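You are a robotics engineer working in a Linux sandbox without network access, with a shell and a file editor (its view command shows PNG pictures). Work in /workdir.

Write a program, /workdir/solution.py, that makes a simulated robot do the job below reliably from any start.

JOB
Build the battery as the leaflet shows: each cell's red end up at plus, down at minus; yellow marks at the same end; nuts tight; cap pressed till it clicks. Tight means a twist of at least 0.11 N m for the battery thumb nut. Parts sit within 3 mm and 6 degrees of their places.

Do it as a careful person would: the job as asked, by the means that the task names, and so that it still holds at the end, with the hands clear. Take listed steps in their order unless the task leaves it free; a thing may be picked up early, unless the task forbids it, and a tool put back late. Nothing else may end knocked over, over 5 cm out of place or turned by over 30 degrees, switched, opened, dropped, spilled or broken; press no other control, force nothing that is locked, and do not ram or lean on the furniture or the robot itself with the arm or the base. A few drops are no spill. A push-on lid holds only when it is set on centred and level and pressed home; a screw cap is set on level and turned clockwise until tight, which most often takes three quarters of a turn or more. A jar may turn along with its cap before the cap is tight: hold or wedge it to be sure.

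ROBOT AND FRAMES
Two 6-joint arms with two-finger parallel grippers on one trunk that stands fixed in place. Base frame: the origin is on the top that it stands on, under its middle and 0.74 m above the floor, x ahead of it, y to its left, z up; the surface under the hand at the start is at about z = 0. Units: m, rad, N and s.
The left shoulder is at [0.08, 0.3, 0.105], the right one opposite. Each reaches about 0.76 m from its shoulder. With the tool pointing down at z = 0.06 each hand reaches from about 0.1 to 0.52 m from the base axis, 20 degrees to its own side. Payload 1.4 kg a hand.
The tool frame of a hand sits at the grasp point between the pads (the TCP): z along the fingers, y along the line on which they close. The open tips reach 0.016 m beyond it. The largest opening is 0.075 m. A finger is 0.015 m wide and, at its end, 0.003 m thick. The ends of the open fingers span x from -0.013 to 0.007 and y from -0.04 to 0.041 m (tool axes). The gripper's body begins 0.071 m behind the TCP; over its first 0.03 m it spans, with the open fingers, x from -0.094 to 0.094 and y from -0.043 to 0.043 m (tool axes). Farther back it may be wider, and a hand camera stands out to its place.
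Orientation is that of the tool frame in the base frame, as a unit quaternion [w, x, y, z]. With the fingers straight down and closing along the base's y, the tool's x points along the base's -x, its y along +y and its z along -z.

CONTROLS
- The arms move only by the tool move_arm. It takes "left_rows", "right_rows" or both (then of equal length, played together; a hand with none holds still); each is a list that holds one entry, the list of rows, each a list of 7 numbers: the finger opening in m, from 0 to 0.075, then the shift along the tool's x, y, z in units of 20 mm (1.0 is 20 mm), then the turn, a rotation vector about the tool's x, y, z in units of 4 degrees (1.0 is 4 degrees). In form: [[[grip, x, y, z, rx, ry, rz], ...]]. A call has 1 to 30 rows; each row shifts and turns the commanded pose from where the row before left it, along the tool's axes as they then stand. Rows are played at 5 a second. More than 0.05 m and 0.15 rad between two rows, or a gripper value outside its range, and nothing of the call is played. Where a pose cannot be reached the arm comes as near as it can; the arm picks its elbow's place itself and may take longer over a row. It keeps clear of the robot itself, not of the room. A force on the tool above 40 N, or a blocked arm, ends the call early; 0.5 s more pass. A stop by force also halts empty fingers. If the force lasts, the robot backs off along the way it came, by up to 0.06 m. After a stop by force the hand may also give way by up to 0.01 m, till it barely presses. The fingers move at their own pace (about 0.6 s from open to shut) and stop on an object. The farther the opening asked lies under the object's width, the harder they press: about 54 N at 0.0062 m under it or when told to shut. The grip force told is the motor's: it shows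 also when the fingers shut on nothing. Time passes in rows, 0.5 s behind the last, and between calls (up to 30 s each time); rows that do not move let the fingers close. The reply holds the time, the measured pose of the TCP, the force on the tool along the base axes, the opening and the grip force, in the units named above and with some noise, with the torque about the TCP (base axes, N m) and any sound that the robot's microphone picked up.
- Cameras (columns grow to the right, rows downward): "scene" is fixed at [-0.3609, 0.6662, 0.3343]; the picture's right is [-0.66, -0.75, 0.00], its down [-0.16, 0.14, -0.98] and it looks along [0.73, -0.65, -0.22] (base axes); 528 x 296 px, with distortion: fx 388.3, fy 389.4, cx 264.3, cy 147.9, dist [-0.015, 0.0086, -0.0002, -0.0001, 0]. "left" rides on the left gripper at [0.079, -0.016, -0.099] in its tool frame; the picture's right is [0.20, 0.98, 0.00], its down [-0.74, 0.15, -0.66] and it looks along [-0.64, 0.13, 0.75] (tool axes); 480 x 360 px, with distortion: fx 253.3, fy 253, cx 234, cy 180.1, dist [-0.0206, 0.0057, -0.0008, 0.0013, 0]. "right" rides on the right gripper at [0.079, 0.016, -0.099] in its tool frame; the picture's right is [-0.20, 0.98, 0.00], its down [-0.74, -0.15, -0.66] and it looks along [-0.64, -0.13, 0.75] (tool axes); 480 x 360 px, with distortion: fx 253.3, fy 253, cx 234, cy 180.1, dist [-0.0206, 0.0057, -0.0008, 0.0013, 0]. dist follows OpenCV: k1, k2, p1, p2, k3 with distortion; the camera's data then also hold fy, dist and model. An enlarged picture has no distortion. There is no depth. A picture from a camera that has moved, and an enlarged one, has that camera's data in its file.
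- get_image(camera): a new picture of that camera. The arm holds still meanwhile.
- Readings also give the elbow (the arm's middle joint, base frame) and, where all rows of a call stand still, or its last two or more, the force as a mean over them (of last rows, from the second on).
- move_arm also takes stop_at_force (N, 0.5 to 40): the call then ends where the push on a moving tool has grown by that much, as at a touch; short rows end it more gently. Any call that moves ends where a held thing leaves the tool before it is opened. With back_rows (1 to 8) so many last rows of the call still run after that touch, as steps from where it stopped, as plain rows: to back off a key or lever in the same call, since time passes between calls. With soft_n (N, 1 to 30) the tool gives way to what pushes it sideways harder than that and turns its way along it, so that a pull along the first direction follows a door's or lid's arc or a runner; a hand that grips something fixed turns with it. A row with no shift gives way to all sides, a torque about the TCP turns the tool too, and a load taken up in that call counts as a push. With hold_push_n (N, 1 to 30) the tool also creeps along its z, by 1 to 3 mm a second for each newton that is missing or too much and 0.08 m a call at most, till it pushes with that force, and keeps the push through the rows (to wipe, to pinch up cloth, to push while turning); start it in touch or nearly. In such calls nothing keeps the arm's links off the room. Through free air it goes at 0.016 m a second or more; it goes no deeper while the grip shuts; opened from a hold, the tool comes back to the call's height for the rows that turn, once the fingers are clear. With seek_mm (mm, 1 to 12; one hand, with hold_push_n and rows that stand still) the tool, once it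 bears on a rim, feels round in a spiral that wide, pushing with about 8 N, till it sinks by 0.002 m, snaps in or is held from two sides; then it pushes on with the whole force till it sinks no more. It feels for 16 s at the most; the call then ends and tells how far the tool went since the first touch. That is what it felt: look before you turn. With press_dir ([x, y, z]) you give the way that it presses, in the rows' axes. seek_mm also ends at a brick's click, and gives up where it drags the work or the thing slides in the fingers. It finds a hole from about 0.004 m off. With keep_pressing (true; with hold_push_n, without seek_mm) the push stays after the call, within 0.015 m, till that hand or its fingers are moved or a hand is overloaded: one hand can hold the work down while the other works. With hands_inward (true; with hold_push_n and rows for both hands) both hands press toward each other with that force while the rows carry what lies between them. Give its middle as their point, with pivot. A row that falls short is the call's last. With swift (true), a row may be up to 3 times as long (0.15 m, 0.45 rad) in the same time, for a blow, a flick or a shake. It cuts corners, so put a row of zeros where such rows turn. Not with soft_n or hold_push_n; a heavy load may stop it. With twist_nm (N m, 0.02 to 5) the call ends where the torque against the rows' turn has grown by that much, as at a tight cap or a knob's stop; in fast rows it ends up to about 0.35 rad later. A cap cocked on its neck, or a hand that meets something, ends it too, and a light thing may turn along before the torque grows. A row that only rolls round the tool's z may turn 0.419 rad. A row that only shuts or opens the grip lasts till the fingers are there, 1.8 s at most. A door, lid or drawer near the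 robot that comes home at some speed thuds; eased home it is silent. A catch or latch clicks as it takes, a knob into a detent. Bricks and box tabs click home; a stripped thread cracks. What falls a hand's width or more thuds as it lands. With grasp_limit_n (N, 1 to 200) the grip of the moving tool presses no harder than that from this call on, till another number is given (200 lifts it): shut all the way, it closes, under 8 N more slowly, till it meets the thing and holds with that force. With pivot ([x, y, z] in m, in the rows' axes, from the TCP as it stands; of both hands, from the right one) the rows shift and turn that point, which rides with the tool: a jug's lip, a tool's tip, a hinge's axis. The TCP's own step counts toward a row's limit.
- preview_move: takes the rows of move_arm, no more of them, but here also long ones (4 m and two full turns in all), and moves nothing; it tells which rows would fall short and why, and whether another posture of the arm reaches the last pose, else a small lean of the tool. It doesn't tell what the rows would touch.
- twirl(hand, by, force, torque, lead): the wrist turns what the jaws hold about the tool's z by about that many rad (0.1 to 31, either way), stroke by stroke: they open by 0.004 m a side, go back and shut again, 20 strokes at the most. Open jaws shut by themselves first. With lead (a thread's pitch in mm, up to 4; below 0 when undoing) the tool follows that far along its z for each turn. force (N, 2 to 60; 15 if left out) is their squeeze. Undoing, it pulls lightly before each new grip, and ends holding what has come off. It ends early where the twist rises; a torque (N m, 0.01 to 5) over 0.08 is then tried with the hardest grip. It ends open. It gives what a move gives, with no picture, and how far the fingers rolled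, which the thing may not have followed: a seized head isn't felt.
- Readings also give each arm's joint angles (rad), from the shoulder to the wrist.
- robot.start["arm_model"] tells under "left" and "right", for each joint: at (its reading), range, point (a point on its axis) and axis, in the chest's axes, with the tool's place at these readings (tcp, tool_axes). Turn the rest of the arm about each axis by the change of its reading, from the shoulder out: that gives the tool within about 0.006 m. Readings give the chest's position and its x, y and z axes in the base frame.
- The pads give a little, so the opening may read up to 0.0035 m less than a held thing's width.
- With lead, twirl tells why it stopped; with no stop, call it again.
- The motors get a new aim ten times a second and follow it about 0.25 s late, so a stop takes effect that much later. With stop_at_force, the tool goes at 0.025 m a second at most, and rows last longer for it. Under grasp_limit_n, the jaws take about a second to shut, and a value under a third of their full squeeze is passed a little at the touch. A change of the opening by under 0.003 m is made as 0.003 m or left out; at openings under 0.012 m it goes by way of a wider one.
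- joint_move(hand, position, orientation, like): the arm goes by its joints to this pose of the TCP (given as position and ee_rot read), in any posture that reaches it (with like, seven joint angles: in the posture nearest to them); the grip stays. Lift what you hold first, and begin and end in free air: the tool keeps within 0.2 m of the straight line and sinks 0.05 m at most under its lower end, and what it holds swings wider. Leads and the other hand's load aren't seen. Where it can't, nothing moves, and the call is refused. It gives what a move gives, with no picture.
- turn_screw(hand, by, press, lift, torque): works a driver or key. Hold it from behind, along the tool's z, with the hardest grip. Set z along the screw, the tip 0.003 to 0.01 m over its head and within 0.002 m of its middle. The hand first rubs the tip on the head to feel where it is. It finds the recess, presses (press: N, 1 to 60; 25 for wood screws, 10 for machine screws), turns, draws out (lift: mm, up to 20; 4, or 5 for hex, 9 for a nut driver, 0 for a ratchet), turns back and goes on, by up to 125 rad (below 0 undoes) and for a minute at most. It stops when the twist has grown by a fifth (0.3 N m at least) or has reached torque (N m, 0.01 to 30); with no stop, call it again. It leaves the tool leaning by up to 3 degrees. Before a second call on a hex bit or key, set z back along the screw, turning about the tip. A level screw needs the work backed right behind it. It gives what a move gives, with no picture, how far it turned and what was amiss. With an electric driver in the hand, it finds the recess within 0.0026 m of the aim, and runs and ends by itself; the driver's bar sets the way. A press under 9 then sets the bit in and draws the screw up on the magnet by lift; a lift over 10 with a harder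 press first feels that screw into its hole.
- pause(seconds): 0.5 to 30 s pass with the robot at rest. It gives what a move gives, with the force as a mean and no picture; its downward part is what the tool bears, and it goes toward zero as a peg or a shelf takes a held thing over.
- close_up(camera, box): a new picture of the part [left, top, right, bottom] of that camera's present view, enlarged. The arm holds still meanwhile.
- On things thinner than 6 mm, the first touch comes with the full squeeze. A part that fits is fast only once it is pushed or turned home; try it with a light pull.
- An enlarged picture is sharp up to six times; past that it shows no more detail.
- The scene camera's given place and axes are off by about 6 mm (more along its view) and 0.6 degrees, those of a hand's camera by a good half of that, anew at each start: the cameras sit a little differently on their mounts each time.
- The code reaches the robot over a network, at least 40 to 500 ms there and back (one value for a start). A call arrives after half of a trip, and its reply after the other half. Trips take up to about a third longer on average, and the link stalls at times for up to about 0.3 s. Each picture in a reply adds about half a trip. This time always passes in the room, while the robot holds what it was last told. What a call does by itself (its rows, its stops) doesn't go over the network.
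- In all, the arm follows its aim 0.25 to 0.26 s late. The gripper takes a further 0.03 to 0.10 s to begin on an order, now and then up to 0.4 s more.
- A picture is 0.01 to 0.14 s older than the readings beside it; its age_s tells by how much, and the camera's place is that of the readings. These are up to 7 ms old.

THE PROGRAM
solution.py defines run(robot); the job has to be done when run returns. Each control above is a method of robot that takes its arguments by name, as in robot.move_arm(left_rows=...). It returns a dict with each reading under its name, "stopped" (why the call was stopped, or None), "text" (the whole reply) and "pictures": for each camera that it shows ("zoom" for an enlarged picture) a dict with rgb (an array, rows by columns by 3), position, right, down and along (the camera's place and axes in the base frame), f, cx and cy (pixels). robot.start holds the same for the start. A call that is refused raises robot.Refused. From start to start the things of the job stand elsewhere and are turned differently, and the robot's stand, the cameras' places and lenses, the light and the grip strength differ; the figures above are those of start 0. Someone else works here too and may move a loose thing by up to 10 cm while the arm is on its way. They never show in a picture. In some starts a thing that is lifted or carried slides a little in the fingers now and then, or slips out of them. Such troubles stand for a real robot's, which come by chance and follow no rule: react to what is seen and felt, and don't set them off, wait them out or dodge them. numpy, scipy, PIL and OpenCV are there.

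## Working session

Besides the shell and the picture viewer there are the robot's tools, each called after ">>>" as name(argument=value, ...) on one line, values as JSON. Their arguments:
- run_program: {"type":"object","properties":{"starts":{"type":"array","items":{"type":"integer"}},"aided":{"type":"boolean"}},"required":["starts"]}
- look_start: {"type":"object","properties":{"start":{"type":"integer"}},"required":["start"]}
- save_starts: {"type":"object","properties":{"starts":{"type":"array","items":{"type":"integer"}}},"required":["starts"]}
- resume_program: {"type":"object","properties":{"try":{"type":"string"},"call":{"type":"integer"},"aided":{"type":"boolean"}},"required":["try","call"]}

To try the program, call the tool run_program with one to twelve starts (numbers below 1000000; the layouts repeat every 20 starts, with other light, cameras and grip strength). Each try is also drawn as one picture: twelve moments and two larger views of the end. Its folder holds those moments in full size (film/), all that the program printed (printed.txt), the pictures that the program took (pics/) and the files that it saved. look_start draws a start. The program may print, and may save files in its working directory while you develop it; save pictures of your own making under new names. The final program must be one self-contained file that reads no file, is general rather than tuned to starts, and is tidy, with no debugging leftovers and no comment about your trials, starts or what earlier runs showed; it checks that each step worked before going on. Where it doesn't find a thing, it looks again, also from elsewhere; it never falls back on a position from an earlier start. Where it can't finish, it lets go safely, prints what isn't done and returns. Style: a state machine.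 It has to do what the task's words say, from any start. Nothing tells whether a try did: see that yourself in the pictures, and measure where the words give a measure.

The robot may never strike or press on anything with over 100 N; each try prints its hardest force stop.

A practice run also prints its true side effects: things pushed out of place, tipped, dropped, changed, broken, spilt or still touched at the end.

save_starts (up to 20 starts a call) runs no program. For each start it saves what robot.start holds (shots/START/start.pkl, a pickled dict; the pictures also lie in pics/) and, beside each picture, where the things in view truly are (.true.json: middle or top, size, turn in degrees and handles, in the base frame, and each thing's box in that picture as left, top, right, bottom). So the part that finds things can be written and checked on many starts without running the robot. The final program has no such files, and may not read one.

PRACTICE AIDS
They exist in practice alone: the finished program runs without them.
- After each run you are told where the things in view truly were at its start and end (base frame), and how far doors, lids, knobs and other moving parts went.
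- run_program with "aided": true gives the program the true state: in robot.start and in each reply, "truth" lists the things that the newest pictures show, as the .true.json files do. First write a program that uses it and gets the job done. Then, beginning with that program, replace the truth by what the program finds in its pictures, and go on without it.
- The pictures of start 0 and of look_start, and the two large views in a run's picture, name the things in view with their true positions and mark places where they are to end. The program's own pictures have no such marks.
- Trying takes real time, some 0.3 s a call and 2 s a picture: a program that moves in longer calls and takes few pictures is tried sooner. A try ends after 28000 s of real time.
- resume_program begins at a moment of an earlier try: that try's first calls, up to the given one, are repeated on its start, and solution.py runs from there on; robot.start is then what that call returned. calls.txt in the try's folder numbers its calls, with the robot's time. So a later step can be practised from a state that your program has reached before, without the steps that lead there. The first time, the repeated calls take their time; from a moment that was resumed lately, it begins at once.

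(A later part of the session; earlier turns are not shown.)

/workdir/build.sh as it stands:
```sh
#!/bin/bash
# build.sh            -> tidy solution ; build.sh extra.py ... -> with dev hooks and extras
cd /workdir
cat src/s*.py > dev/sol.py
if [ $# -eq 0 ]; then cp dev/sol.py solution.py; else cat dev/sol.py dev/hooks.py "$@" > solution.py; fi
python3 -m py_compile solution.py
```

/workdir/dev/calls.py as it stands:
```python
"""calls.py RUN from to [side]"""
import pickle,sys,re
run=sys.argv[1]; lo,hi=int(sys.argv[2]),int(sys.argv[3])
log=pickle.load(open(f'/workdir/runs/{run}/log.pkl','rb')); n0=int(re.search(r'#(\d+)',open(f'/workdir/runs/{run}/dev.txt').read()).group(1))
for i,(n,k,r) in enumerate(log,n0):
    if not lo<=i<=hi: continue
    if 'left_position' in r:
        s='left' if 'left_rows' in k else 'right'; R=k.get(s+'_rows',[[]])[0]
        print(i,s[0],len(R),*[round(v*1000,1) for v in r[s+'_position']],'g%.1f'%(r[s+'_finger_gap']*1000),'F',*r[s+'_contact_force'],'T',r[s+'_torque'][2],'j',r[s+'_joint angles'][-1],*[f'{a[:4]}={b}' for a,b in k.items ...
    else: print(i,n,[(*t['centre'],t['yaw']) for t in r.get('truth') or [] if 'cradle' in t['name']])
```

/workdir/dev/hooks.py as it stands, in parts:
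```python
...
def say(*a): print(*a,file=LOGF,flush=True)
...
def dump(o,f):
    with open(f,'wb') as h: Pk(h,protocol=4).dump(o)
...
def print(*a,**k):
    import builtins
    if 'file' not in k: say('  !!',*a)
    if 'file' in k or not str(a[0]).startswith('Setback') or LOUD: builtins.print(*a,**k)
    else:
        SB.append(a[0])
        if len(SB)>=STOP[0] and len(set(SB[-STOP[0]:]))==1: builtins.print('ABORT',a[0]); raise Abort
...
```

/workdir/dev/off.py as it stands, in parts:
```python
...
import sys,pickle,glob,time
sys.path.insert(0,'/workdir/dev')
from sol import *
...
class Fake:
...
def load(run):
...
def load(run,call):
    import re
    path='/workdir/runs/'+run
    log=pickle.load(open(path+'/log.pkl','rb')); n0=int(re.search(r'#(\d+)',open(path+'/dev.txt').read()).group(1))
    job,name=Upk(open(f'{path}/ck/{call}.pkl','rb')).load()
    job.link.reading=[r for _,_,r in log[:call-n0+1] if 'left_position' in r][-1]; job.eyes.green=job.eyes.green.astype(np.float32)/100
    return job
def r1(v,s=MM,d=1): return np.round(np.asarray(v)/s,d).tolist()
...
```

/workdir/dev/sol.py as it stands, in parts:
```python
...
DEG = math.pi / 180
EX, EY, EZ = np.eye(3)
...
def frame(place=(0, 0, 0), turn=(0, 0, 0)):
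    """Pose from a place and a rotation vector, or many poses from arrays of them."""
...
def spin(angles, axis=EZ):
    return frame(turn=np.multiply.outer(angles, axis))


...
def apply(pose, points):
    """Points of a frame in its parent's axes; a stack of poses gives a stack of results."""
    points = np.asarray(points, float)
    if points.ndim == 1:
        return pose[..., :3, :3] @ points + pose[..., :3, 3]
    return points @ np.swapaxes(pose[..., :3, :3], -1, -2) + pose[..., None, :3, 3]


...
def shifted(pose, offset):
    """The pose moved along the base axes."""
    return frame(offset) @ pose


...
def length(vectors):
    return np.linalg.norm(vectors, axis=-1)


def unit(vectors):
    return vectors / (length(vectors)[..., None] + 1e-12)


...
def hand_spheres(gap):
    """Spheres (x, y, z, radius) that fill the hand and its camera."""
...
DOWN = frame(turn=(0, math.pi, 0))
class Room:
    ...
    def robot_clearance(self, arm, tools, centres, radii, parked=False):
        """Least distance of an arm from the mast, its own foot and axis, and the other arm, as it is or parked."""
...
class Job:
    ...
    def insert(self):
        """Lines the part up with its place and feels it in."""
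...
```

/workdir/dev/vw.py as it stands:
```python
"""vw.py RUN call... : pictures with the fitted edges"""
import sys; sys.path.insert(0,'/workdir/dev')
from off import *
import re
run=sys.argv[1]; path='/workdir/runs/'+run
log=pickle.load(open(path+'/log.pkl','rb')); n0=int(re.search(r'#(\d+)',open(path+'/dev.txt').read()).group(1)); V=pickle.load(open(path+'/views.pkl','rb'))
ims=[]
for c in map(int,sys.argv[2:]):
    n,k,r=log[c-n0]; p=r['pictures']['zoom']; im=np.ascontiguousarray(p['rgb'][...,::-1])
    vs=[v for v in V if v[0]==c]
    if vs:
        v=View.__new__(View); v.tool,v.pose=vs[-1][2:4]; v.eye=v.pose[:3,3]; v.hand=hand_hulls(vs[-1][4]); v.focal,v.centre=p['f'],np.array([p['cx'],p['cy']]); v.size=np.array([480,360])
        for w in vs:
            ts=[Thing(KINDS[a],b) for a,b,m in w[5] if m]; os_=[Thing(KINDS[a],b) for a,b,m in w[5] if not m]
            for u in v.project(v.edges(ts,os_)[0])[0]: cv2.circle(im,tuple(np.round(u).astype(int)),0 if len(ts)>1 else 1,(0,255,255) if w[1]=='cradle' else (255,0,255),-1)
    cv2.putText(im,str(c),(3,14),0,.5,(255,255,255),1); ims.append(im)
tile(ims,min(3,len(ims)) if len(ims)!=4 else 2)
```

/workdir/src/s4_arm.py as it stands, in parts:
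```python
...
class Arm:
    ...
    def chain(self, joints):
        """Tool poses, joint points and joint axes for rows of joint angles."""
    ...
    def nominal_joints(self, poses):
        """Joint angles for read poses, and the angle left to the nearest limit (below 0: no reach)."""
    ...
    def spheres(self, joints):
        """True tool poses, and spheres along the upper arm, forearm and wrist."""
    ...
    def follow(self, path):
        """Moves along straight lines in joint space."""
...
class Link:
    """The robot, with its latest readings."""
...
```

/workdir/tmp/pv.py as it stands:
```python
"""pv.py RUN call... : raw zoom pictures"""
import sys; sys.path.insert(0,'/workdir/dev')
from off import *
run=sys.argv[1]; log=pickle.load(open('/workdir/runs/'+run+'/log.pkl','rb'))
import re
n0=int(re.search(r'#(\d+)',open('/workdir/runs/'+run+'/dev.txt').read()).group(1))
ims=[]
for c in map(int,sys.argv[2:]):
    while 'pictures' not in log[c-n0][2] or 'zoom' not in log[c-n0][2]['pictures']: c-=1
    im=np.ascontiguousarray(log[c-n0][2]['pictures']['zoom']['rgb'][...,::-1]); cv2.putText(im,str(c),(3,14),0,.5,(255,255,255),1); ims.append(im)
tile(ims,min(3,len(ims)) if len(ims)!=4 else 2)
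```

```bash
cd /workdir; python3 tmp/pv.py 063_start134 695 712 713 718 719 1055; python3 - <<'E'
import pickle
log=pickle.load(open('/workdir/runs/063_start134/log.pkl','rb'))
for i in (703,704,705,1056): print(i,log[i][2]['text'][:700].replace('\n',' | '),'\n')
E
grep -n "stock" runs/063_start134/dev.txt | sed 's/.*holder/holder/' | cut -c1-400 | tail -9
```

```text
703 t: 911.5 | left_position: [0.2135, 0.2981, 0.2181] | left_ee_rot: [0.169, 0.009, 0.986, -0.004] | left_contact_force: [-0.5, -0.7, 0.8] | left_torque: [-0.01, -0.04, -0.02] | left_finger_gap: 0.0159 | left_grip_force: 0.1 | left_joint angles: [0.005, -0.497, 0.0, 1.801, 1.496, 1.56, -0.012] | left_elbow: [-0.046, 0.3, 0.3369] | right_position: [0.1499, -0.3565, 0.014] | right_ee_rot: [-0.238, 0.353, 0.903, 0.061] | right_contact_force: [1.3, -0.8, 3.0] | right_torque: [-0.03, -0.05, -0.01] | right_finger_gap: 0.038 | right_grip_force: 0.2 | right_joint angles: [-0.616, 0.169, 0.0, 2.332, 1.136, 1.569, 0.127] | right_elbow: [0.1128, -0.3371, 0.365] | right joints allow a turn about the tool's z of: [2.094, 0.0] | chest position 

704 t: 912.8 | left_position: [0.2135, 0.2981, 0.2181] | left_ee_rot: [0.169, 0.009, 0.986, -0.004] | left_contact_force: [0.2, -1.2, 1.1] | left_mean force: [0.27, -0.29, 0.25] | left_torque: [-0.04, -0.03, -0.02] | left_finger_gap: 0.0159 | left_grip_force: 0.0 | left_joint angles: [0.005, -0.497, 0.0, 1.801, 1.496, 1.56, -0.012] | left_elbow: [-0.046, 0.3, 0.3369] | right_position: [0.1495, -0.356, 0.0139] | right_ee_rot: [-0.24, 0.353, 0.902, 0.063] | right_contact_force: [0.9, -1.0, 2.1] | right_mean force: [1.05, -0.69, 2.93] | right_torque: [0.04, -0.03, 0.0] | right_finger_gap: 0.0367 | right_grip_force: 54.8 | right_joint angles: [-0.618, 0.171, 0.0, 2.334, 1.138, 1.566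, 0.126] | right_elbow: [0.1131, -0.3381, 0.365] | righ 

705 t: 914.3 | left_position: [0.2134, 0.2981, 0.218] | left_ee_rot: [0.169, 0.009, 0.986, -0.004] | left_contact_force: [1.2, -0.2, 0.0] | left_mean force: [0.14, -0.44, 0.48] | left_torque: [0.0, -0.01, -0.01] | left_finger_gap: 0.0159 | left_grip_force: 0.1 | left_joint angles: [0.005, -0.497, 0.0, 1.801, 1.496, 1.56, -0.012] | left_elbow: [-0.046, 0.3, 0.3369] | right_position: [0.1488, -0.3569, 0.0141] | right_ee_rot: [-0.24, 0.353, 0.902, 0.06] | right_contact_force: [1.4, -1.3, 1.4] | right_mean force: [1.65, -1.12, 2.97] | right_torque: [0.09, 0.03, -0.02] | right_finger_gap: 0.038 | right_grip_force: 1.3 | right_joint angles: [-0.62, 0.169, 0.0, 2.334, 1.138, 1.573, 0.126] | right_elbow: [0.1131, -0.3381, 0.365] | right joi 

1056 t: 1522.4 | left_position: [0.2127, 0.3007, 0.2174] | left_ee_rot: [0.17, 0.005, 0.985, 0.0] | left_contact_force: [0.5, 0.7, -1.1] | left_torque: [0.02, 0.01, 0.0] | left_finger_gap: 0.0159 | left_grip_force: 0.0 | left_joint angles: [-0.005, -0.503, 0.0, 1.808, 1.494, 1.567, -0.014] | left_elbow: [-0.0469, 0.2988, 0.3361] | right_position: [0.1682, -0.4281, 0.1634] | right_ee_rot: [-0.068, -0.499, 0.853, -0.138] | right_contact_force: [0.3, 0.7, -1.5] | right_torque: [-0.05, -0.07, -0.05] | right_finger_gap: 0.0377 | right_grip_force: 0.0 | right_joint angles: [-0.314, -0.567, 0.0, 2.152, 1.438, 1.857, -1.389] | right_elbow: [-0.0559, -0.262, 0.328] | right joints allow a turn about the tool's z of: [4.014, -0.524] | chest p 

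holder(241,120,75)0.89 cover(299,-125,9)0.80 block(252,-220,16)0.84 nut(358,-200,6)0.85 cell(240,131,39)0.91 cell(265,134,39)0.89 cell(215,129,39)0.83 cell(217,105,40)0.83 cap(248,-268,10)0.90 nut(148,-155,12)0.53 cell(242,107,40)0.82 cell(267,109,40)0.84 bar(255,108,83)0.78 lacking ['link bar']
holder(241,120,75)0.89 cover(299,-125,9)0.80 block(252,-220,16)0.84 nut(358,-200,6)0.85 cell(240,131,39)0.91 cell(265,134,39)0.89 cell(215,129,39)0.83 cell(217,105,40)0.83 cap(248,-268,10)0.90 nut(148,-155,12)0.53 cell(242,107,40)0.82 cell(267,109,40)0.84 bar(255,108,83)0.78 lacking ['link bar']
holder(241,120,75)0.89 cover(299,-125,9)0.80 block(252,-220,16)0.84 nut(358,-200,6)0.85 cell(240,131,39)0.91 cell(265,134,39)0.89 cell(215,129,39)0.83 cell(217,105,40)0.83 cap(248,-268,10)0.90 nut(148,-155,12)0.53 cell(242,107,40)0.82 cell(267,109,40)0.84 bar(255,108,83)0.78 bar(195,-425,5)0.83 lacking []
holder(241,120,75)0.89 cover(299,-125,9)0.80 block(252,-220,16)0.84 nut(358,-200,6)0.85 cell(240,131,39)0.91 cell(265,134,39)0.89 cell(215,129,39)0.83 cell(217,105,40)0.83 cap(248,-268,10)0.90 nut(148,-155,12)0.53 cell(242,107,40)0.82 cell(267,109,40)0.84 bar(255,108,83)0.78 bar(198,-415,6)0.78 lacking []
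holder(241,120,75)0.89 cover(299,-125,9)0.80 block(252,-220,16)0.84 nut(358,-200,6)0.85 cell(240,131,39)0.91 cell(265,134,39)0.89 cell(215,129,39)0.83 cell(217,105,40)0.83 cap(248,-268,10)0.90 nut(148,-155,12)0.53 cell(242,107,40)0.82 cell(267,109,40)0.84 bar(255,108,83)0.78 lacking ['link bar']
holder(241,120,75)0.89 cover(299,-125,9)0.80 block(252,-220,16)0.84 nut(358,-200,6)0.85 cell(240,131,39)0.91 cell(265,134,39)0.89 cell(215,129,39)0.83 cell(217,105,40)0.83 cap(248,-268,10)0.90 nut(148,-155,12)0.53 cell(242,107,40)0.82 cell(267,109,40)0.84 bar(255,108,83)0.78 bar(196,-415,6)0.83 lacking []
holder(241,120,75)0.89 cover(299,-125,9)0.80 block(252,-220,16)0.84 nut(358,-200,6)0.85 cell(240,131,39)0.91 cell(265,134,39)0.89 cell(215,129,39)0.83 cell(217,105,40)0.83 cap(248,-268,10)0.90 nut(148,-155,12)0.53 cell(242,107,40)0.82 cell(267,109,40)0.84 bar(255,108,83)0.78 bar(197,-415,6)0.83 lacking []
holder(241,120,75)0.89 cover(299,-125,9)0.80 block(252,-220,16)0.84 nut(358,-200,6)0.85 cell(240,131,39)0.91 cell(265,134,39)0.89 cell(215,129,39)0.83 cell(217,105,40)0.83 cap(248,-268,10)0.90 nut(148,-155,12)0.53 cell(242,107,40)0.82 cell(267,109,40)0.84 bar(255,108,83)0.78 lacking ['link bar']
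holder(241,120,75)0.89 cover(299,-125,9)0.80 block(252,-220,16)0.84 nut(358,-200,6)0.85 cell(240,131,39)0.91 cell(265,134,39)0.89 cell(215,129,39)0.83 cell(217,105,40)0.83 cap(248,-268,10)0.90 nut(148,-155,12)0.53 cell(242,107,40)0.82 cell(267,109,40)0.84 bar(255,108,83)0.78 bar(196,-415,6)0.86 lacking []
```

View /workdir/tmp/a.png

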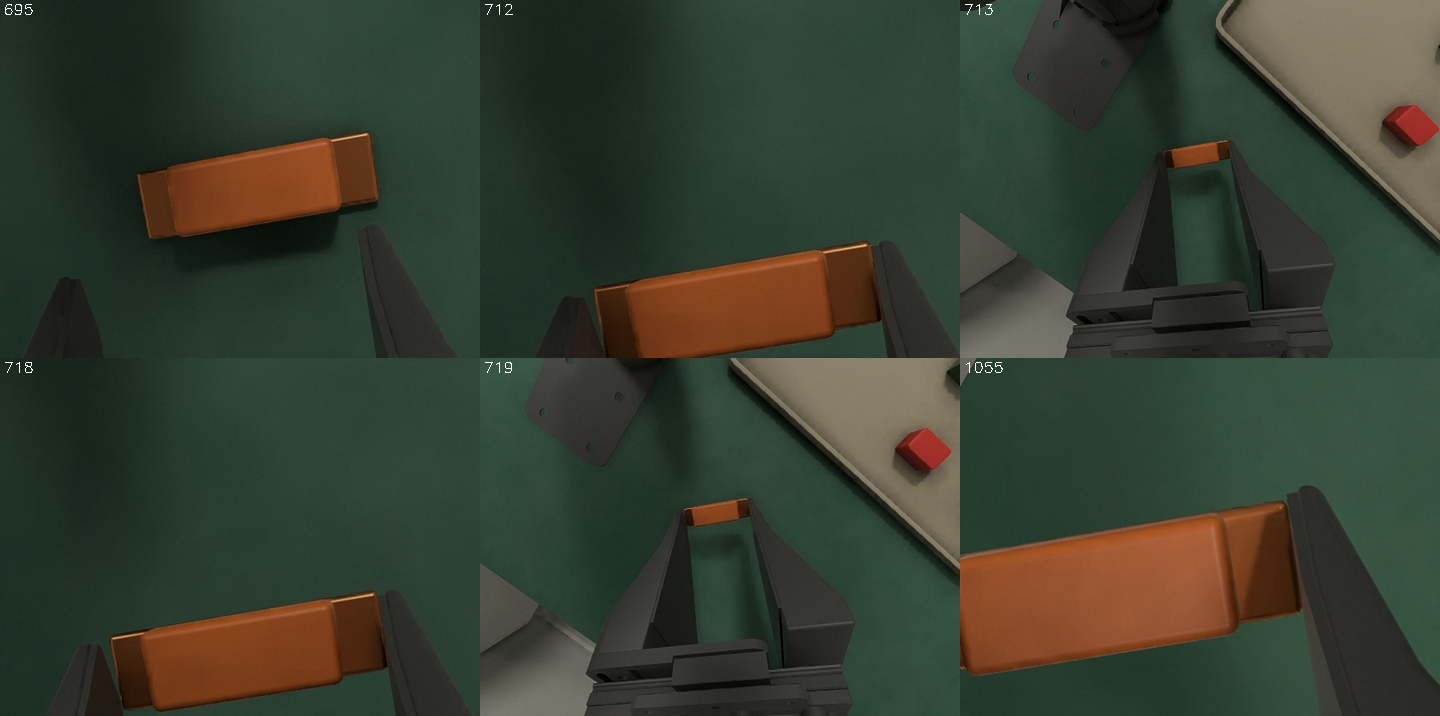

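```bash
cd /workdir; sed -n '/^insert #7[45]/,/^take #788/p' runs/063_start135/dev.txt | cut -c1-150; python3 dev/vw.py 063_start135 763 764 767 768 771 772
```

```text
insert #746 t918 r511 
   #752 refit cradle 0.81 n357 [0.1, 0.0, -0.8] [0.2, 0.4, 0.0] 
   sink left -1.2 F 2.0
release #758 t928 r518 
check #762 t932 r521 
   #763 refit cradle 0.78 n415 [-0.1, -0.0, -0.5] [0.2, 0.4, 0.1] wide
   #764 refit bar 0.95 n44 [0.2, 0.8, 0.1] [0.4, -4.4, -0.2] 
   #767 refit cradle 0.71 n661 [0.9, -0.4, 0.2] [0.1, -0.3, -0.2] wide
   #768 refit bar 0.00 n17 [-0.7, 0.4, -0.3] [0.0, 0.1, 0.4] 
   #771 refit cradle 0.77 n583 [-0.6, -0.7, 0.0] [-0.2, 0.1, 0.3] 
   #772 refit bar 0.86 n80 [-0.8, -2.8, 8.8] [1.1, -5.1, -1.2] wide
  !! Setback: the link bar 2 does not sit in its place.
recover #772 t938 r527 
choose_part #772 t938 r527 link bar 2
take #772 t938 r527 
   plan link bar l5(33,13) l0(33,13)
   #775 refit bar 0.54 n6 [8.6, -1.4, -16.0] [9.0, 8.7, 1.3] wide
  !! Setback: the fingers missed the link bar.
recover #788 t956 r533 
choose_part #788 t956 r533 link bar 2
take #788 t956 r533 
```

View /workdir/tmp/a.png

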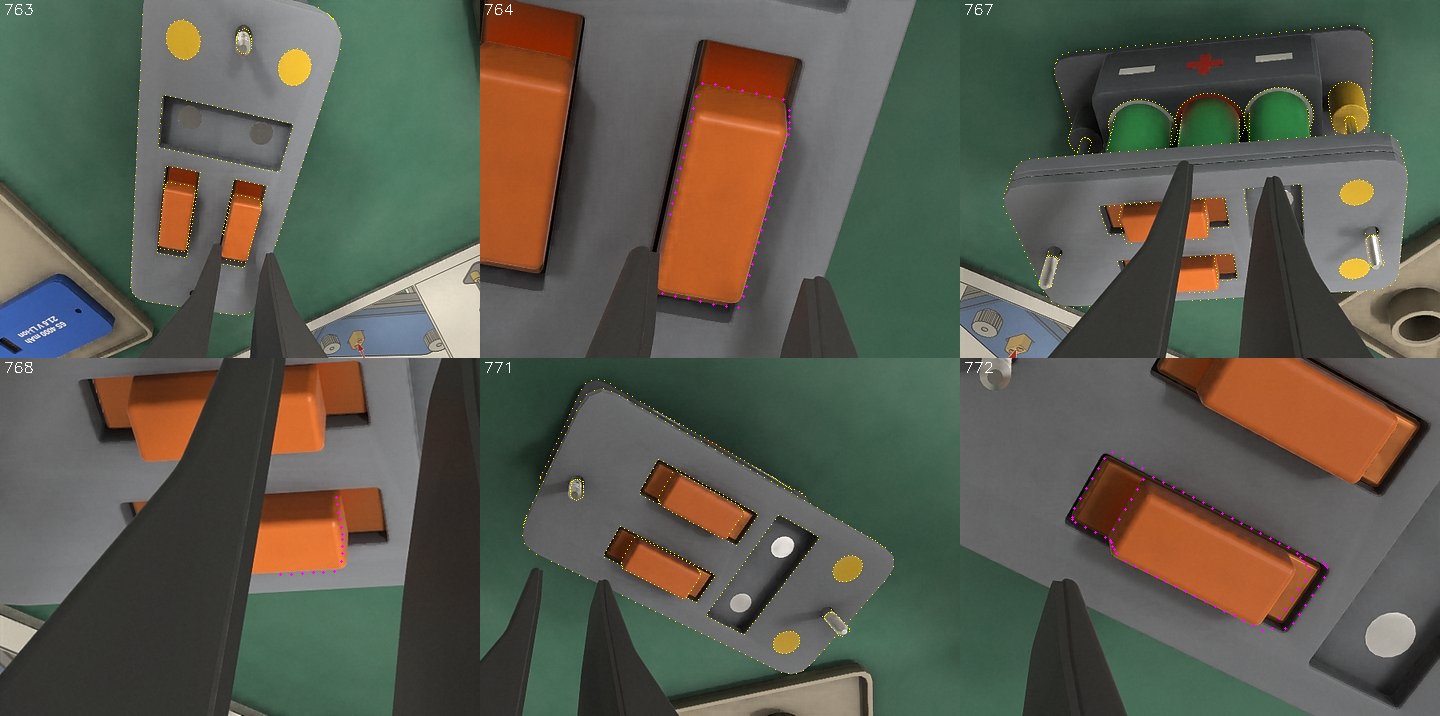

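```bash
cd /workdir; python3 - <<'E'
import glob,re
for f in sorted(glob.glob('runs/0[4-6]*/dev.txt')):
    if int(f[5:8])<46: continue
    L=open(f).read().split('\n'); out=[]
    for i,l in enumerate(L):
        if l.startswith('check') or l.startswith('finish'):
            j=i+1; s=[]
            while j<len(L) and L[j].startswith(' '):
                if 'cradle' not in L[j]: s.append(re.sub(r'\s+',' ',L[j].replace('refit ','')))
                j+=1
            if len(s)>(1 if l.startswith('check') else 5): out.append(';'.join(s))
    if out: print(f[5:-8]); [print('   ',o[:420]) for o in out]
E
sed -n '/^take #2[5-9]/,/^take #463/p' runs/063_start137/dev.txt | cut -c1-170 | head -40
```

```text
048_start23
     #706 bar 0.96 n51 [-0.2, 0.7, 0.6] [5.5, 0.8, 0.1] ; #710 bar 0.83 n52 [0.1, 0.7, -0.1] [1.8, 2.8, 0.6] 
048_start27
     #709 bar 0.95 n43 [0.2, 0.8, 0.3] [0.9, -3.8, -0.1] ; #713 bar 0.98 n44 [-0.2, 0.4, 0.0] [-0.0, 0.0, -0.1] 
061_start28
     #741 bar 0.95 n55 [0.1, 0.6, 0.3] [3.1, -5.4, -0.3] ; #745 bar 0.91 n32 [0.0, -0.1, -0.2] [1.7, -0.3, 0.0] 
     #820 bar 0.93 n44 [-0.1, 0.5, 0.2] [2.1, -5.1, -0.6] ; #824 bar 0.90 n52 [-0.5, -0.0, -0.1] [-1.2, 0.9, -0.1] 
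062_start103
     #693 bar 0.85 n54 [-0.3, 0.0, 0.2] [4.9, 1.9, 0.2] ; #697 bar 0.98 n49 [0.1, -0.3, -0.1] [-0.6, 0.4, -0.4] 
062_start109
     #1240 bar 0.94 n51 [0.8, 0.3, 0.5] [-1.6, -5.1, -0.5] ; #1244 bar 0.92 n50 [0.6, -0.1, 0.0] [-1.2, -0.5, 0.4] 
     #1313 bar 0.96 n48 [0.6, 0.0, 0.5] [-1.3, -5.2, -0.9] ; #1317 bar 0.98 n50 [0.6, -0.3, -0.1] [0.3, -0.5, -0.4] 
062_start111
     #685 bar 0.97 n40 [0.4, 0.1, 0.2] [-3.4, -1.8, 0.8] ; #689 bar 0.90 n52 [-0.4, 0.7, 0.5] [0.0, 0.7, 0.9] 
     #763 bar 0.96 n47 [-0.5, -0.2, 0.6] [-5.3, -0.4, -0.5] ; #767 bar 0.87 n30 [-0.1, 0.0, -0.2] [-1.2, 0.4, 1.6] 
062_start112
     #652 bar 0.92 n51 [0.2, 1.0, 0.4] [4.5, -1.9, 0.0] ; #656 bar 0.81 n52 [0.4, 0.2, -0.0] [-1.4, -0.8, -0.3] 
063_start133
     #767 bar 0.95 n44 [-0.6, 0.2, 0.3] [3.7, 2.1, -0.3] ; #771 bar 0.95 n44 [-0.5, -0.0, -0.4] [0.2, -0.0, 0.4] 
063_start134
     #684 bar 0.92 n52 [0.3, 0.5, 0.3] [3.8, -1.4, -0.5] ; #688 bar 0.92 n52 [0.5, 0.2, -0.0] [0.0, -0.2, -0.0] 
063_start135
     #764 bar 0.95 n44 [0.2, 0.8, 0.1] [0.4, -4.4, -0.2] ; #768 bar 0.00 n17 [-0.7, 0.4, -0.3] [0.0, 0.1, 0.4] ; #772 bar 0.86 n80 [-0.8, -2.8, 8.8] [1.1, -5.1, -1.2] wide; !! Setback: the link bar 2 does not sit in its place.
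063_start139
     #1747 cover 1.00 n70 [-0.2, -0.0, -0.1] [0.0, -0.3, 0.0] ; #1749 nut 0.84 n61 [0.0, -0.0, -0.1] [-0.3, 0.1, 0.0] ; #1751 nut 0.00 n13 [-0.1, 0.1, 0.0] [0.0, -0.0, -0.0] ; #1755 nut 1.00 n61 [-0.1, 0.1, -0.3] [-0.3, -1.4, 0.0] ; #1757 cap 1.00 n55 [-0.1, 0.3, -0.3] [-0.5, -3.6, -0.3] ; !! The battery is built.
take #264 t393 r244 
   plan cell r45(14,-4) r45(32,16) l0(32,16) l0(29,21)
   #268 refit cell 0.98 n126 [-0.8, 5.0, 0.8] [-0.2, -0.0, -0.9] 
   #278 hold cell 0.92 n61 [0.4, 1.1, 0.1] [0.7, -0.3, 0.7] 
carry #278 t416 r253 
   plan cell r46(32,16) l0(32,16) l0(29,21)
   #281 hold cell 0.90 n89 [1.8, 1.5, -4.4] [5.6, 1.9, 3.3] slid
   sink left -5.7 F 0.7
take #294 t440 r264 
   plan cell l0(32,16) l0(29,21)
   #298 refit cell 0.00 n132 [-4.2, 7.6, -1.6] [-12.9, -25.0, -0.3] wide
  !! Setback: the cell is no longer where it was.
recover #299 t449 r268 
choose_part #300 t451 r268 cell 3
   stock cradle(267,200,48)0.67 tray(295,-65,5)0.00 tray(290,402,10)0.00 cell(256,207,39)0.83 cell(292,451,39)0.89 cell(277,193,39)0.79 holder(256,-17,12)0.78 cover(346,-
take #463 t716 r367 
```

```bash
cd /workdir; python3 dev/vw.py 063_start137 268 278 281 298; cp tmp/a.png tmp/b.png; python3 tmp/pv.py 063_start137 299 302 304 1165 1167 1169; python3 dev/calls.py 063_start137 276 294 | cut -c1-120
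```

```text
276 r 5 139.3 -47.4 39.1 g19.9 F 2.1 -0.4 -2.7 T 0.09 j -0.375 
277 r 3 139.6 -47.5 39.0 g19.9 F 0.2 -0.1 -2.5 T 0.03 j -0.375 
278 close_up []
279 r 25 331.7 148.2 110.7 g19.9 F 7.5 5.6 0.3 T 0.04 j 1.868 
280 r 3 332.2 147.8 110.1 g19.9 F 1.1 0.6 -0.2 T 0.01 j 1.869 
281 close_up []
282 r 4 333.1 145.1 86.7 g19.9 F 4.0 2.9 -1.9 T 0.0 j 1.866 
283 r 1 329.6 146.5 94.8 g19.9 F -5.5 -5.2 -2.8 T -0.02 j 1.861 
284 r 2 329.2 146.6 88.6 g19.9 F 2.0 1.1 0.9 T 0.01 j 1.862 
285 r 2 329.7 146.3 86.4 g19.9 F 1.4 -0.8 0.3 T 0.02 j 1.862 
286 r 1 329.0 146.5 83.2 g19.9 F 3.6 1.6 1.5 T 0.04 j 1.862 
287 r 2 329.6 146.2 79.7 g19.9 F -0.6 -0.3 -1.4 T 0.0 j 1.862 
288 r 2 329.2 146.8 77.4 g19.9 F -0.2 -0.2 0.3 T 0.0 j 1.862 
289 r 1 329.2 146.9 73.9 g19.9 F 0.8 0.6 0.7 T 0.05 j 1.862 
290 r 2 329.4 147.0 73.4 g23.8 F -2.2 -1.8 0.2 T -0.04 j 1.857 
291 r 3 329.4 147.0 73.5 g23.8 F -0.7 -0.6 -0.6 T -0.04 j 1.857 
292 r 2 329.9 147.5 73.0 g32.8 F 1.7 0.1 0.2 T -0.02 j 1.859 
293 r 3 329.8 147.5 73.0 g32.8 F 1.1 1.1 -0.8 T 0.0 j 1.859 
294 r 3 334.4 134.2 95.8 g32.8 F -2.3 -1.2 -1.9 T -0.03 j 1.831 
```

View /workdir/tmp/b.png

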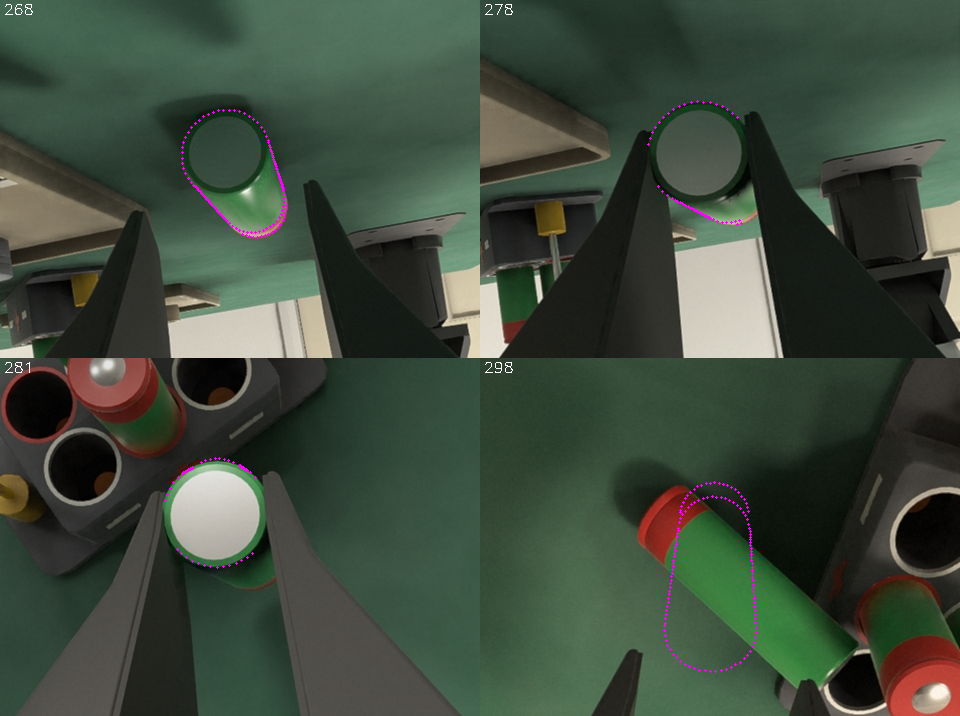

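View /workdir/tmp/a.png

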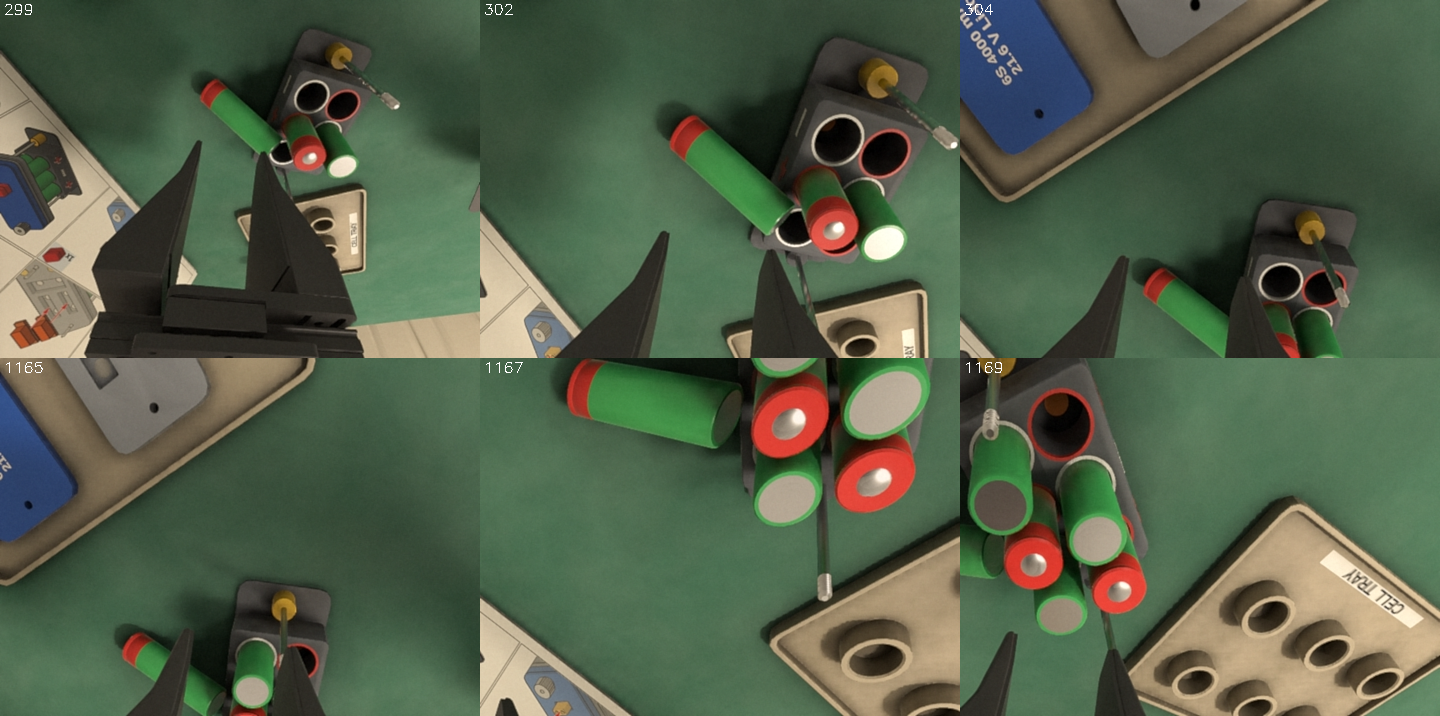

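```bash
cd /workdir; grep -l preview_move tmp/*.py dev/*.py | head; f=$(grep -l preview_move tmp/*.py | tail -1); cat $f | head -40; grep -l preview_move runs/*/calls.txt
```

```text
dev/e1.py
dev/e7.py
runs/004_start5/calls.txt
runs/015_start0/calls.txt
```

```bash
cd /workdir; cat dev/e7.py; ls runs/015_start0; head -c 1500 runs/015_start0/printed.txt
```

```text
def run(robot):
    link=Link(robot); out=[]
    for a in link.arms: a.follow([a.joints,a.home])
    a=link.arms[0]; a.follow([a.joints,np.r_[0.9,0.0,1.5,1.5,math.pi/2,0]]); rng=np.random.default_rng(0)
    while len(out)<420:
        T=frame((rng.uniform(-0.02,.22),rng.uniform(-.2,.5),rng.uniform(.02,.1)))@frame(turn=np.r_[rng.normal(size=2)*.35*(rng.random()<.5),0])@spin(rng.uniform(0,6.3))@DOWN
        (q,),(room,)=a.nominal_joints(T[None])
        if room<.05: continue
        qs=np.linspace(a.joints,q,5); P=a.chain(qs)[0]; P[0]=a.read_pose
        rows=[r for p0,p1 in zip(P,P[1:]) for r in a.rows(p0,p1,9,9)]
        try: r=robot.preview_move(left_rows=[rows])
        except robot.Refused as e: say('refused',e); break
        out.append((T,q,r['text']))
    pickle.dump((out,link.arms[1].joints),open('out.pkl','wb'))
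    for o in out[:6]: say(o[2][:400])
calls.txt
dev.txt
film
film.png
out.pkl
pics
printed.txt
solution.py
```

```bash
cd /workdir; cat runs/015_start0/dev.txt | cut -c1-500; cat > dev/e8.py <<'E'
def run(robot):
    link=Link(robot); out=[]
    for a in link.arms: a.follow([a.joints,a.home])
    a=link.arms[0]; rng=np.random.default_rng(0)
    while len(out)<500:
        r=rng.uniform(.045,.11); b=rng.uniform(-1.2,1.2); u=np.array([math.cos(b),math.sin(b),0])
        tilt=rng.uniform(0,75)*DEG; side=rng.normal()*.5
        ax=spin(side)[:3,:3]@np.cross(EZ,u)
        T=frame(a.foot+r*u+.016*EZ)@spin(tilt,ax)@spin(rng.uniform(0,6.3))@DOWN
        (q,),(room,)=a.nominal_joints(T[None])
        if room<.03: continue
        hs=hand_spheres(.03)
        if (apply(T,hs[:,:3])[:,2]-hs[:,3]).min()<-0.003: continue
        q1=a.nominal_joints(shifted(T,.06*u+.05*EZ)[None])[0][0]
        qs=np.r_[np.linspace(a.joints,q1,4),[q]]; P=a.chain(qs)[0]; P[0]=a.read_pose
        rows=[r for p0,p1 in zip(P,P[1:]) for r in a.rows(p0,p1,9,9)]
        try: r=robot.preview_move(left_rows=[rows])
        except robot.Refused as e: say('refused',e); break
        out.append((T,q,r['text']))
    pickle.dump((out,robot.start),open('out.pkl','wb'))
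    for o in out[:6]: say(o[2][:400])
E
./build.sh dev/e8.py
```

```text
left hand would fall short: row 4 (row 4: the arm would meet the robot's body; short by 0.006 m and 0.035 rad; no clear posture reaches the last pose from here; it does with the tool turned by [0.209, 0.157, 0.0] rad about the base axes)
every row is in reach
every row is in reach
every row is in reach
every row is in reach
left hand would fall short: row 4 (row 4: the arm would meet the robot's body; short by 0.066 m and 0.332 rad; no clear posture reaches the last pose from here)
```

>>> run_program(starts=[0], aided=true)

```text
start 0: the program ran to its end; ended at 73 s after 502 calls; force stops 0; side effects: none; picture: runs/064_start0/film.png
truly, at the start (base frame, m): round cell middle [0.218, 0.432, 0.039], turned 145.0 degrees; round cell middle [0.281, 0.441, 0.039], turned -111.0 degrees; round cell middle [0.256, 0.359, 0.039], turned -85.0 degrees; round cell middle [0.316, 0.364, 0.039], turned -85.0 degrees; round cell middle [0.275, 0.324, 0.039], turned 21.0 degrees; round cell middle [0.369, 0.241, 0.035], turned -107.0 degrees; link bar middle [0.122, -0.119, 0.005], turned -138.0 degrees; link bar middle [0.183, -0.02, 0.005], turned -99.0 degrees; top holder middle [0.272, -0.08, 0.011], turned -90.0 degrees; terminal block middle [0.322, -0.178, 0.015], turned -90.0 degrees; battery cover middle [0.362, -0.08, 0.009], turned -90.0 degrees; battery thumb nut middle [0.38, -0.178, 0.01], turned -90.0 degrees; battery thumb nut middle [0.38, -0.226, 0.01], turned -90.0 degrees; dust cap middle [0.216, -0.063, 0.011], turned 70.0 degrees; cell tray middle [0.278, 0.361, 0.01], turned -85.0 degrees; battery kit tray middle [0.304, -0.13, 0.005], turned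 -90.0 degrees
truly, at the end (base frame, m): round cell middle [0.218, 0.432, 0.039], turned 145.0 degrees; round cell middle [0.281, 0.441, 0.039], turned -111.0 degrees; round cell middle [0.256, 0.359, 0.039], turned -85.0 degrees; round cell middle [0.316, 0.364, 0.039], turned -85.0 degrees; round cell middle [0.275, 0.324, 0.039], turned 21.0 degrees; round cell middle [0.369, 0.241, 0.035], turned -107.0 degrees; link bar middle [0.122, -0.119, 0.005], turned -138.0 degrees; link bar middle [0.183, -0.02, 0.005], turned -99.0 degrees; top holder middle [0.272, -0.08, 0.011], turned -90.0 degrees; terminal block middle [0.322, -0.178, 0.015], turned -90.0 degrees; battery cover middle [0.362, -0.08, 0.009], turned -90.0 degrees; battery thumb nut middle [0.38, -0.178, 0.01], turned -90.0 degrees; battery thumb nut middle [0.38, -0.226, 0.01], turned -90.0 degrees; dust cap middle [0.216, -0.063, 0.011], turned 70.0 degrees; cell tray middle [0.278, 0.361, 0.01], turned -85.0 degrees; battery kit tray middle [0.304, -0.13, 0.005], turned -90.0 degrees
```

```bash
cd /workdir; cat > tmp/f1.py <<'E'
import sys; sys.path.insert(0,'/workdir/dev')
from off import *
import re
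out,start=pickle.load(open('runs/064_start0/out.pkl','rb'))
link=Link(Fake(start)); a=link.arms[0]; room=Room(link.arms)
T=np.array([o[0] for o in out]); q=np.array([o[1] for o in out]); ok=np.array(['every row' in o[2] for o in out])
poses,c,rad=a.spheres(q); body=room.robot_clearance(a,poses,c,rad,parked=True)
r=length((T[:,:3,3]-a.foot)[:,:2]); tilt=180-np.arccos(T[:,2,2])/DEG
u=unit((T[:,:3,3]-a.foot)*(1,1,0)); xo=(T[:,:3,0]*u).sum(1)
print(ok.mean())
for lo in np.arange(-.1,.03,.01):
    m=(body>=lo)&(body<lo+.01); print('%.2f'%lo,m.sum(),ok[m].sum())
for lo in np.arange(.045,.11,.01):
    print('r %.3f'%lo,[ '%d/%d'%(ok[m].sum(),m.sum()) for t in range(0,75,15) for m in [(r>=lo)&(r<lo+.01)&(tilt>=t)&(tilt<t+15)]])
for k in np.argsort(np.where(ok,r,9))[:15]: print(r1(r[k]),round(tilt[k]),round(xo[k],2),r1(body[k]),r1(q[k],DEG,0), round(math.atan2(u[k,1],u[k,0])/DEG))
import collections
print(collections.Counter(re.sub(r'[\d.\-]+','',o[2])[:90] for o in out).most_common(8))
E
python3 tmp/f1.py
```

```text
0.032
-0.10 22 0
-0.09 35 0
-0.08 50 0
-0.07 80 0
-0.06 81 0
-0.05 84 0
-0.04 68 2
-0.03 42 5
-0.02 21 5
-0.01 8 4
-0.00 0 0
0.01 0 0
0.02 0 0
r 0.045 ['0/44', '0/13', '0/5', '0/0', '0/0']
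r 0.055 ['0/68', '0/15', '0/5', '0/0', '0/0']
r 0.065 ['0/63', '0/11', '0/5', '0/0', '0/0']
r 0.075 ['0/75', '0/8', '0/4', '0/0', '0/0']
r 0.085 ['2/55', '2/13', '1/2', '0/0', '0/0']
r 0.095 ['4/60', '1/9', '1/3', '0/0', '0/0']
r 0.105 ['2/31', '2/10', '1/1', '0/0', '0/0']
87.6 2 -0.8 -38.2 [3.0, -29.0, 151.0, 59.0, 90.0, 25.0] -15
87.6 30 -0.46 -27.6 [15.0, 2.0, 142.0, 63.0, 80.0, 23.0] -47
88.3 31 -0.75 -19.5 [48.0, 8.0, 137.0, 66.0, 86.0, 13.0] -62
89.5 22 -0.87 -16.1 [-7.0, -2.0, 141.0, 63.0, 89.0, 13.0] -1
92.7 0 -0.79 -35.4 [14.0, -29.0, 151.0, 58.0, 90.0, 26.0] -26
95.9 6 -0.87 -28.4 [-13.0, -25.0, 149.0, 58.0, 95.0, 27.0] 10
97.4 12 -0.79 -18.6 [9.0, -12.0, 145.0, 60.0, 91.0, 26.0] -19
98.4 13 -0.59 -24.9 [36.0, -12.0, 145.0, 61.0, 89.0, 35.0] -52
98.4 34 -0.57 -15.7 [-47.0, 9.0, 139.0, 64.0, 75.0, 13.0] 15
102.9 7 -0.79 -24.7 [48.0, -19.0, 147.0, 58.0, 93.0, 30.0] -55
104.4 22 -0.77 -8.6 [-25.0, -2.0, 141.0, 61.0, 81.0, 13.0] 5
106.0 8 -0.78 -16.5 [22.0, -17.0, 146.0, 58.0, 95.0, 33.0] -27
106.1 19 -0.81 -4.2 [-21.0, -2.0, 139.0, 62.0, 89.0, 20.0] 11
106.5 4 -0.66 -21.9 [14.0, -22.0, 148.0, 57.0, 88.0, 33.0] -30
108.2 27 -0.88 -6.8 [-33.0, 8.0, 134.0, 65.0, 91.0, 7.0] 32
[("left hand would fall short: row  (row : the arm would meet the robot's body; short by  m a", 361), ("left hand would fall short: row ,  (row : the arm would meet the robot's body; short by  m", 122), ('every row is in reach', 16), ('left hand would fall short: row ,  (row : joint  at its end ( is at the shoulder); short b', 1)]
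```

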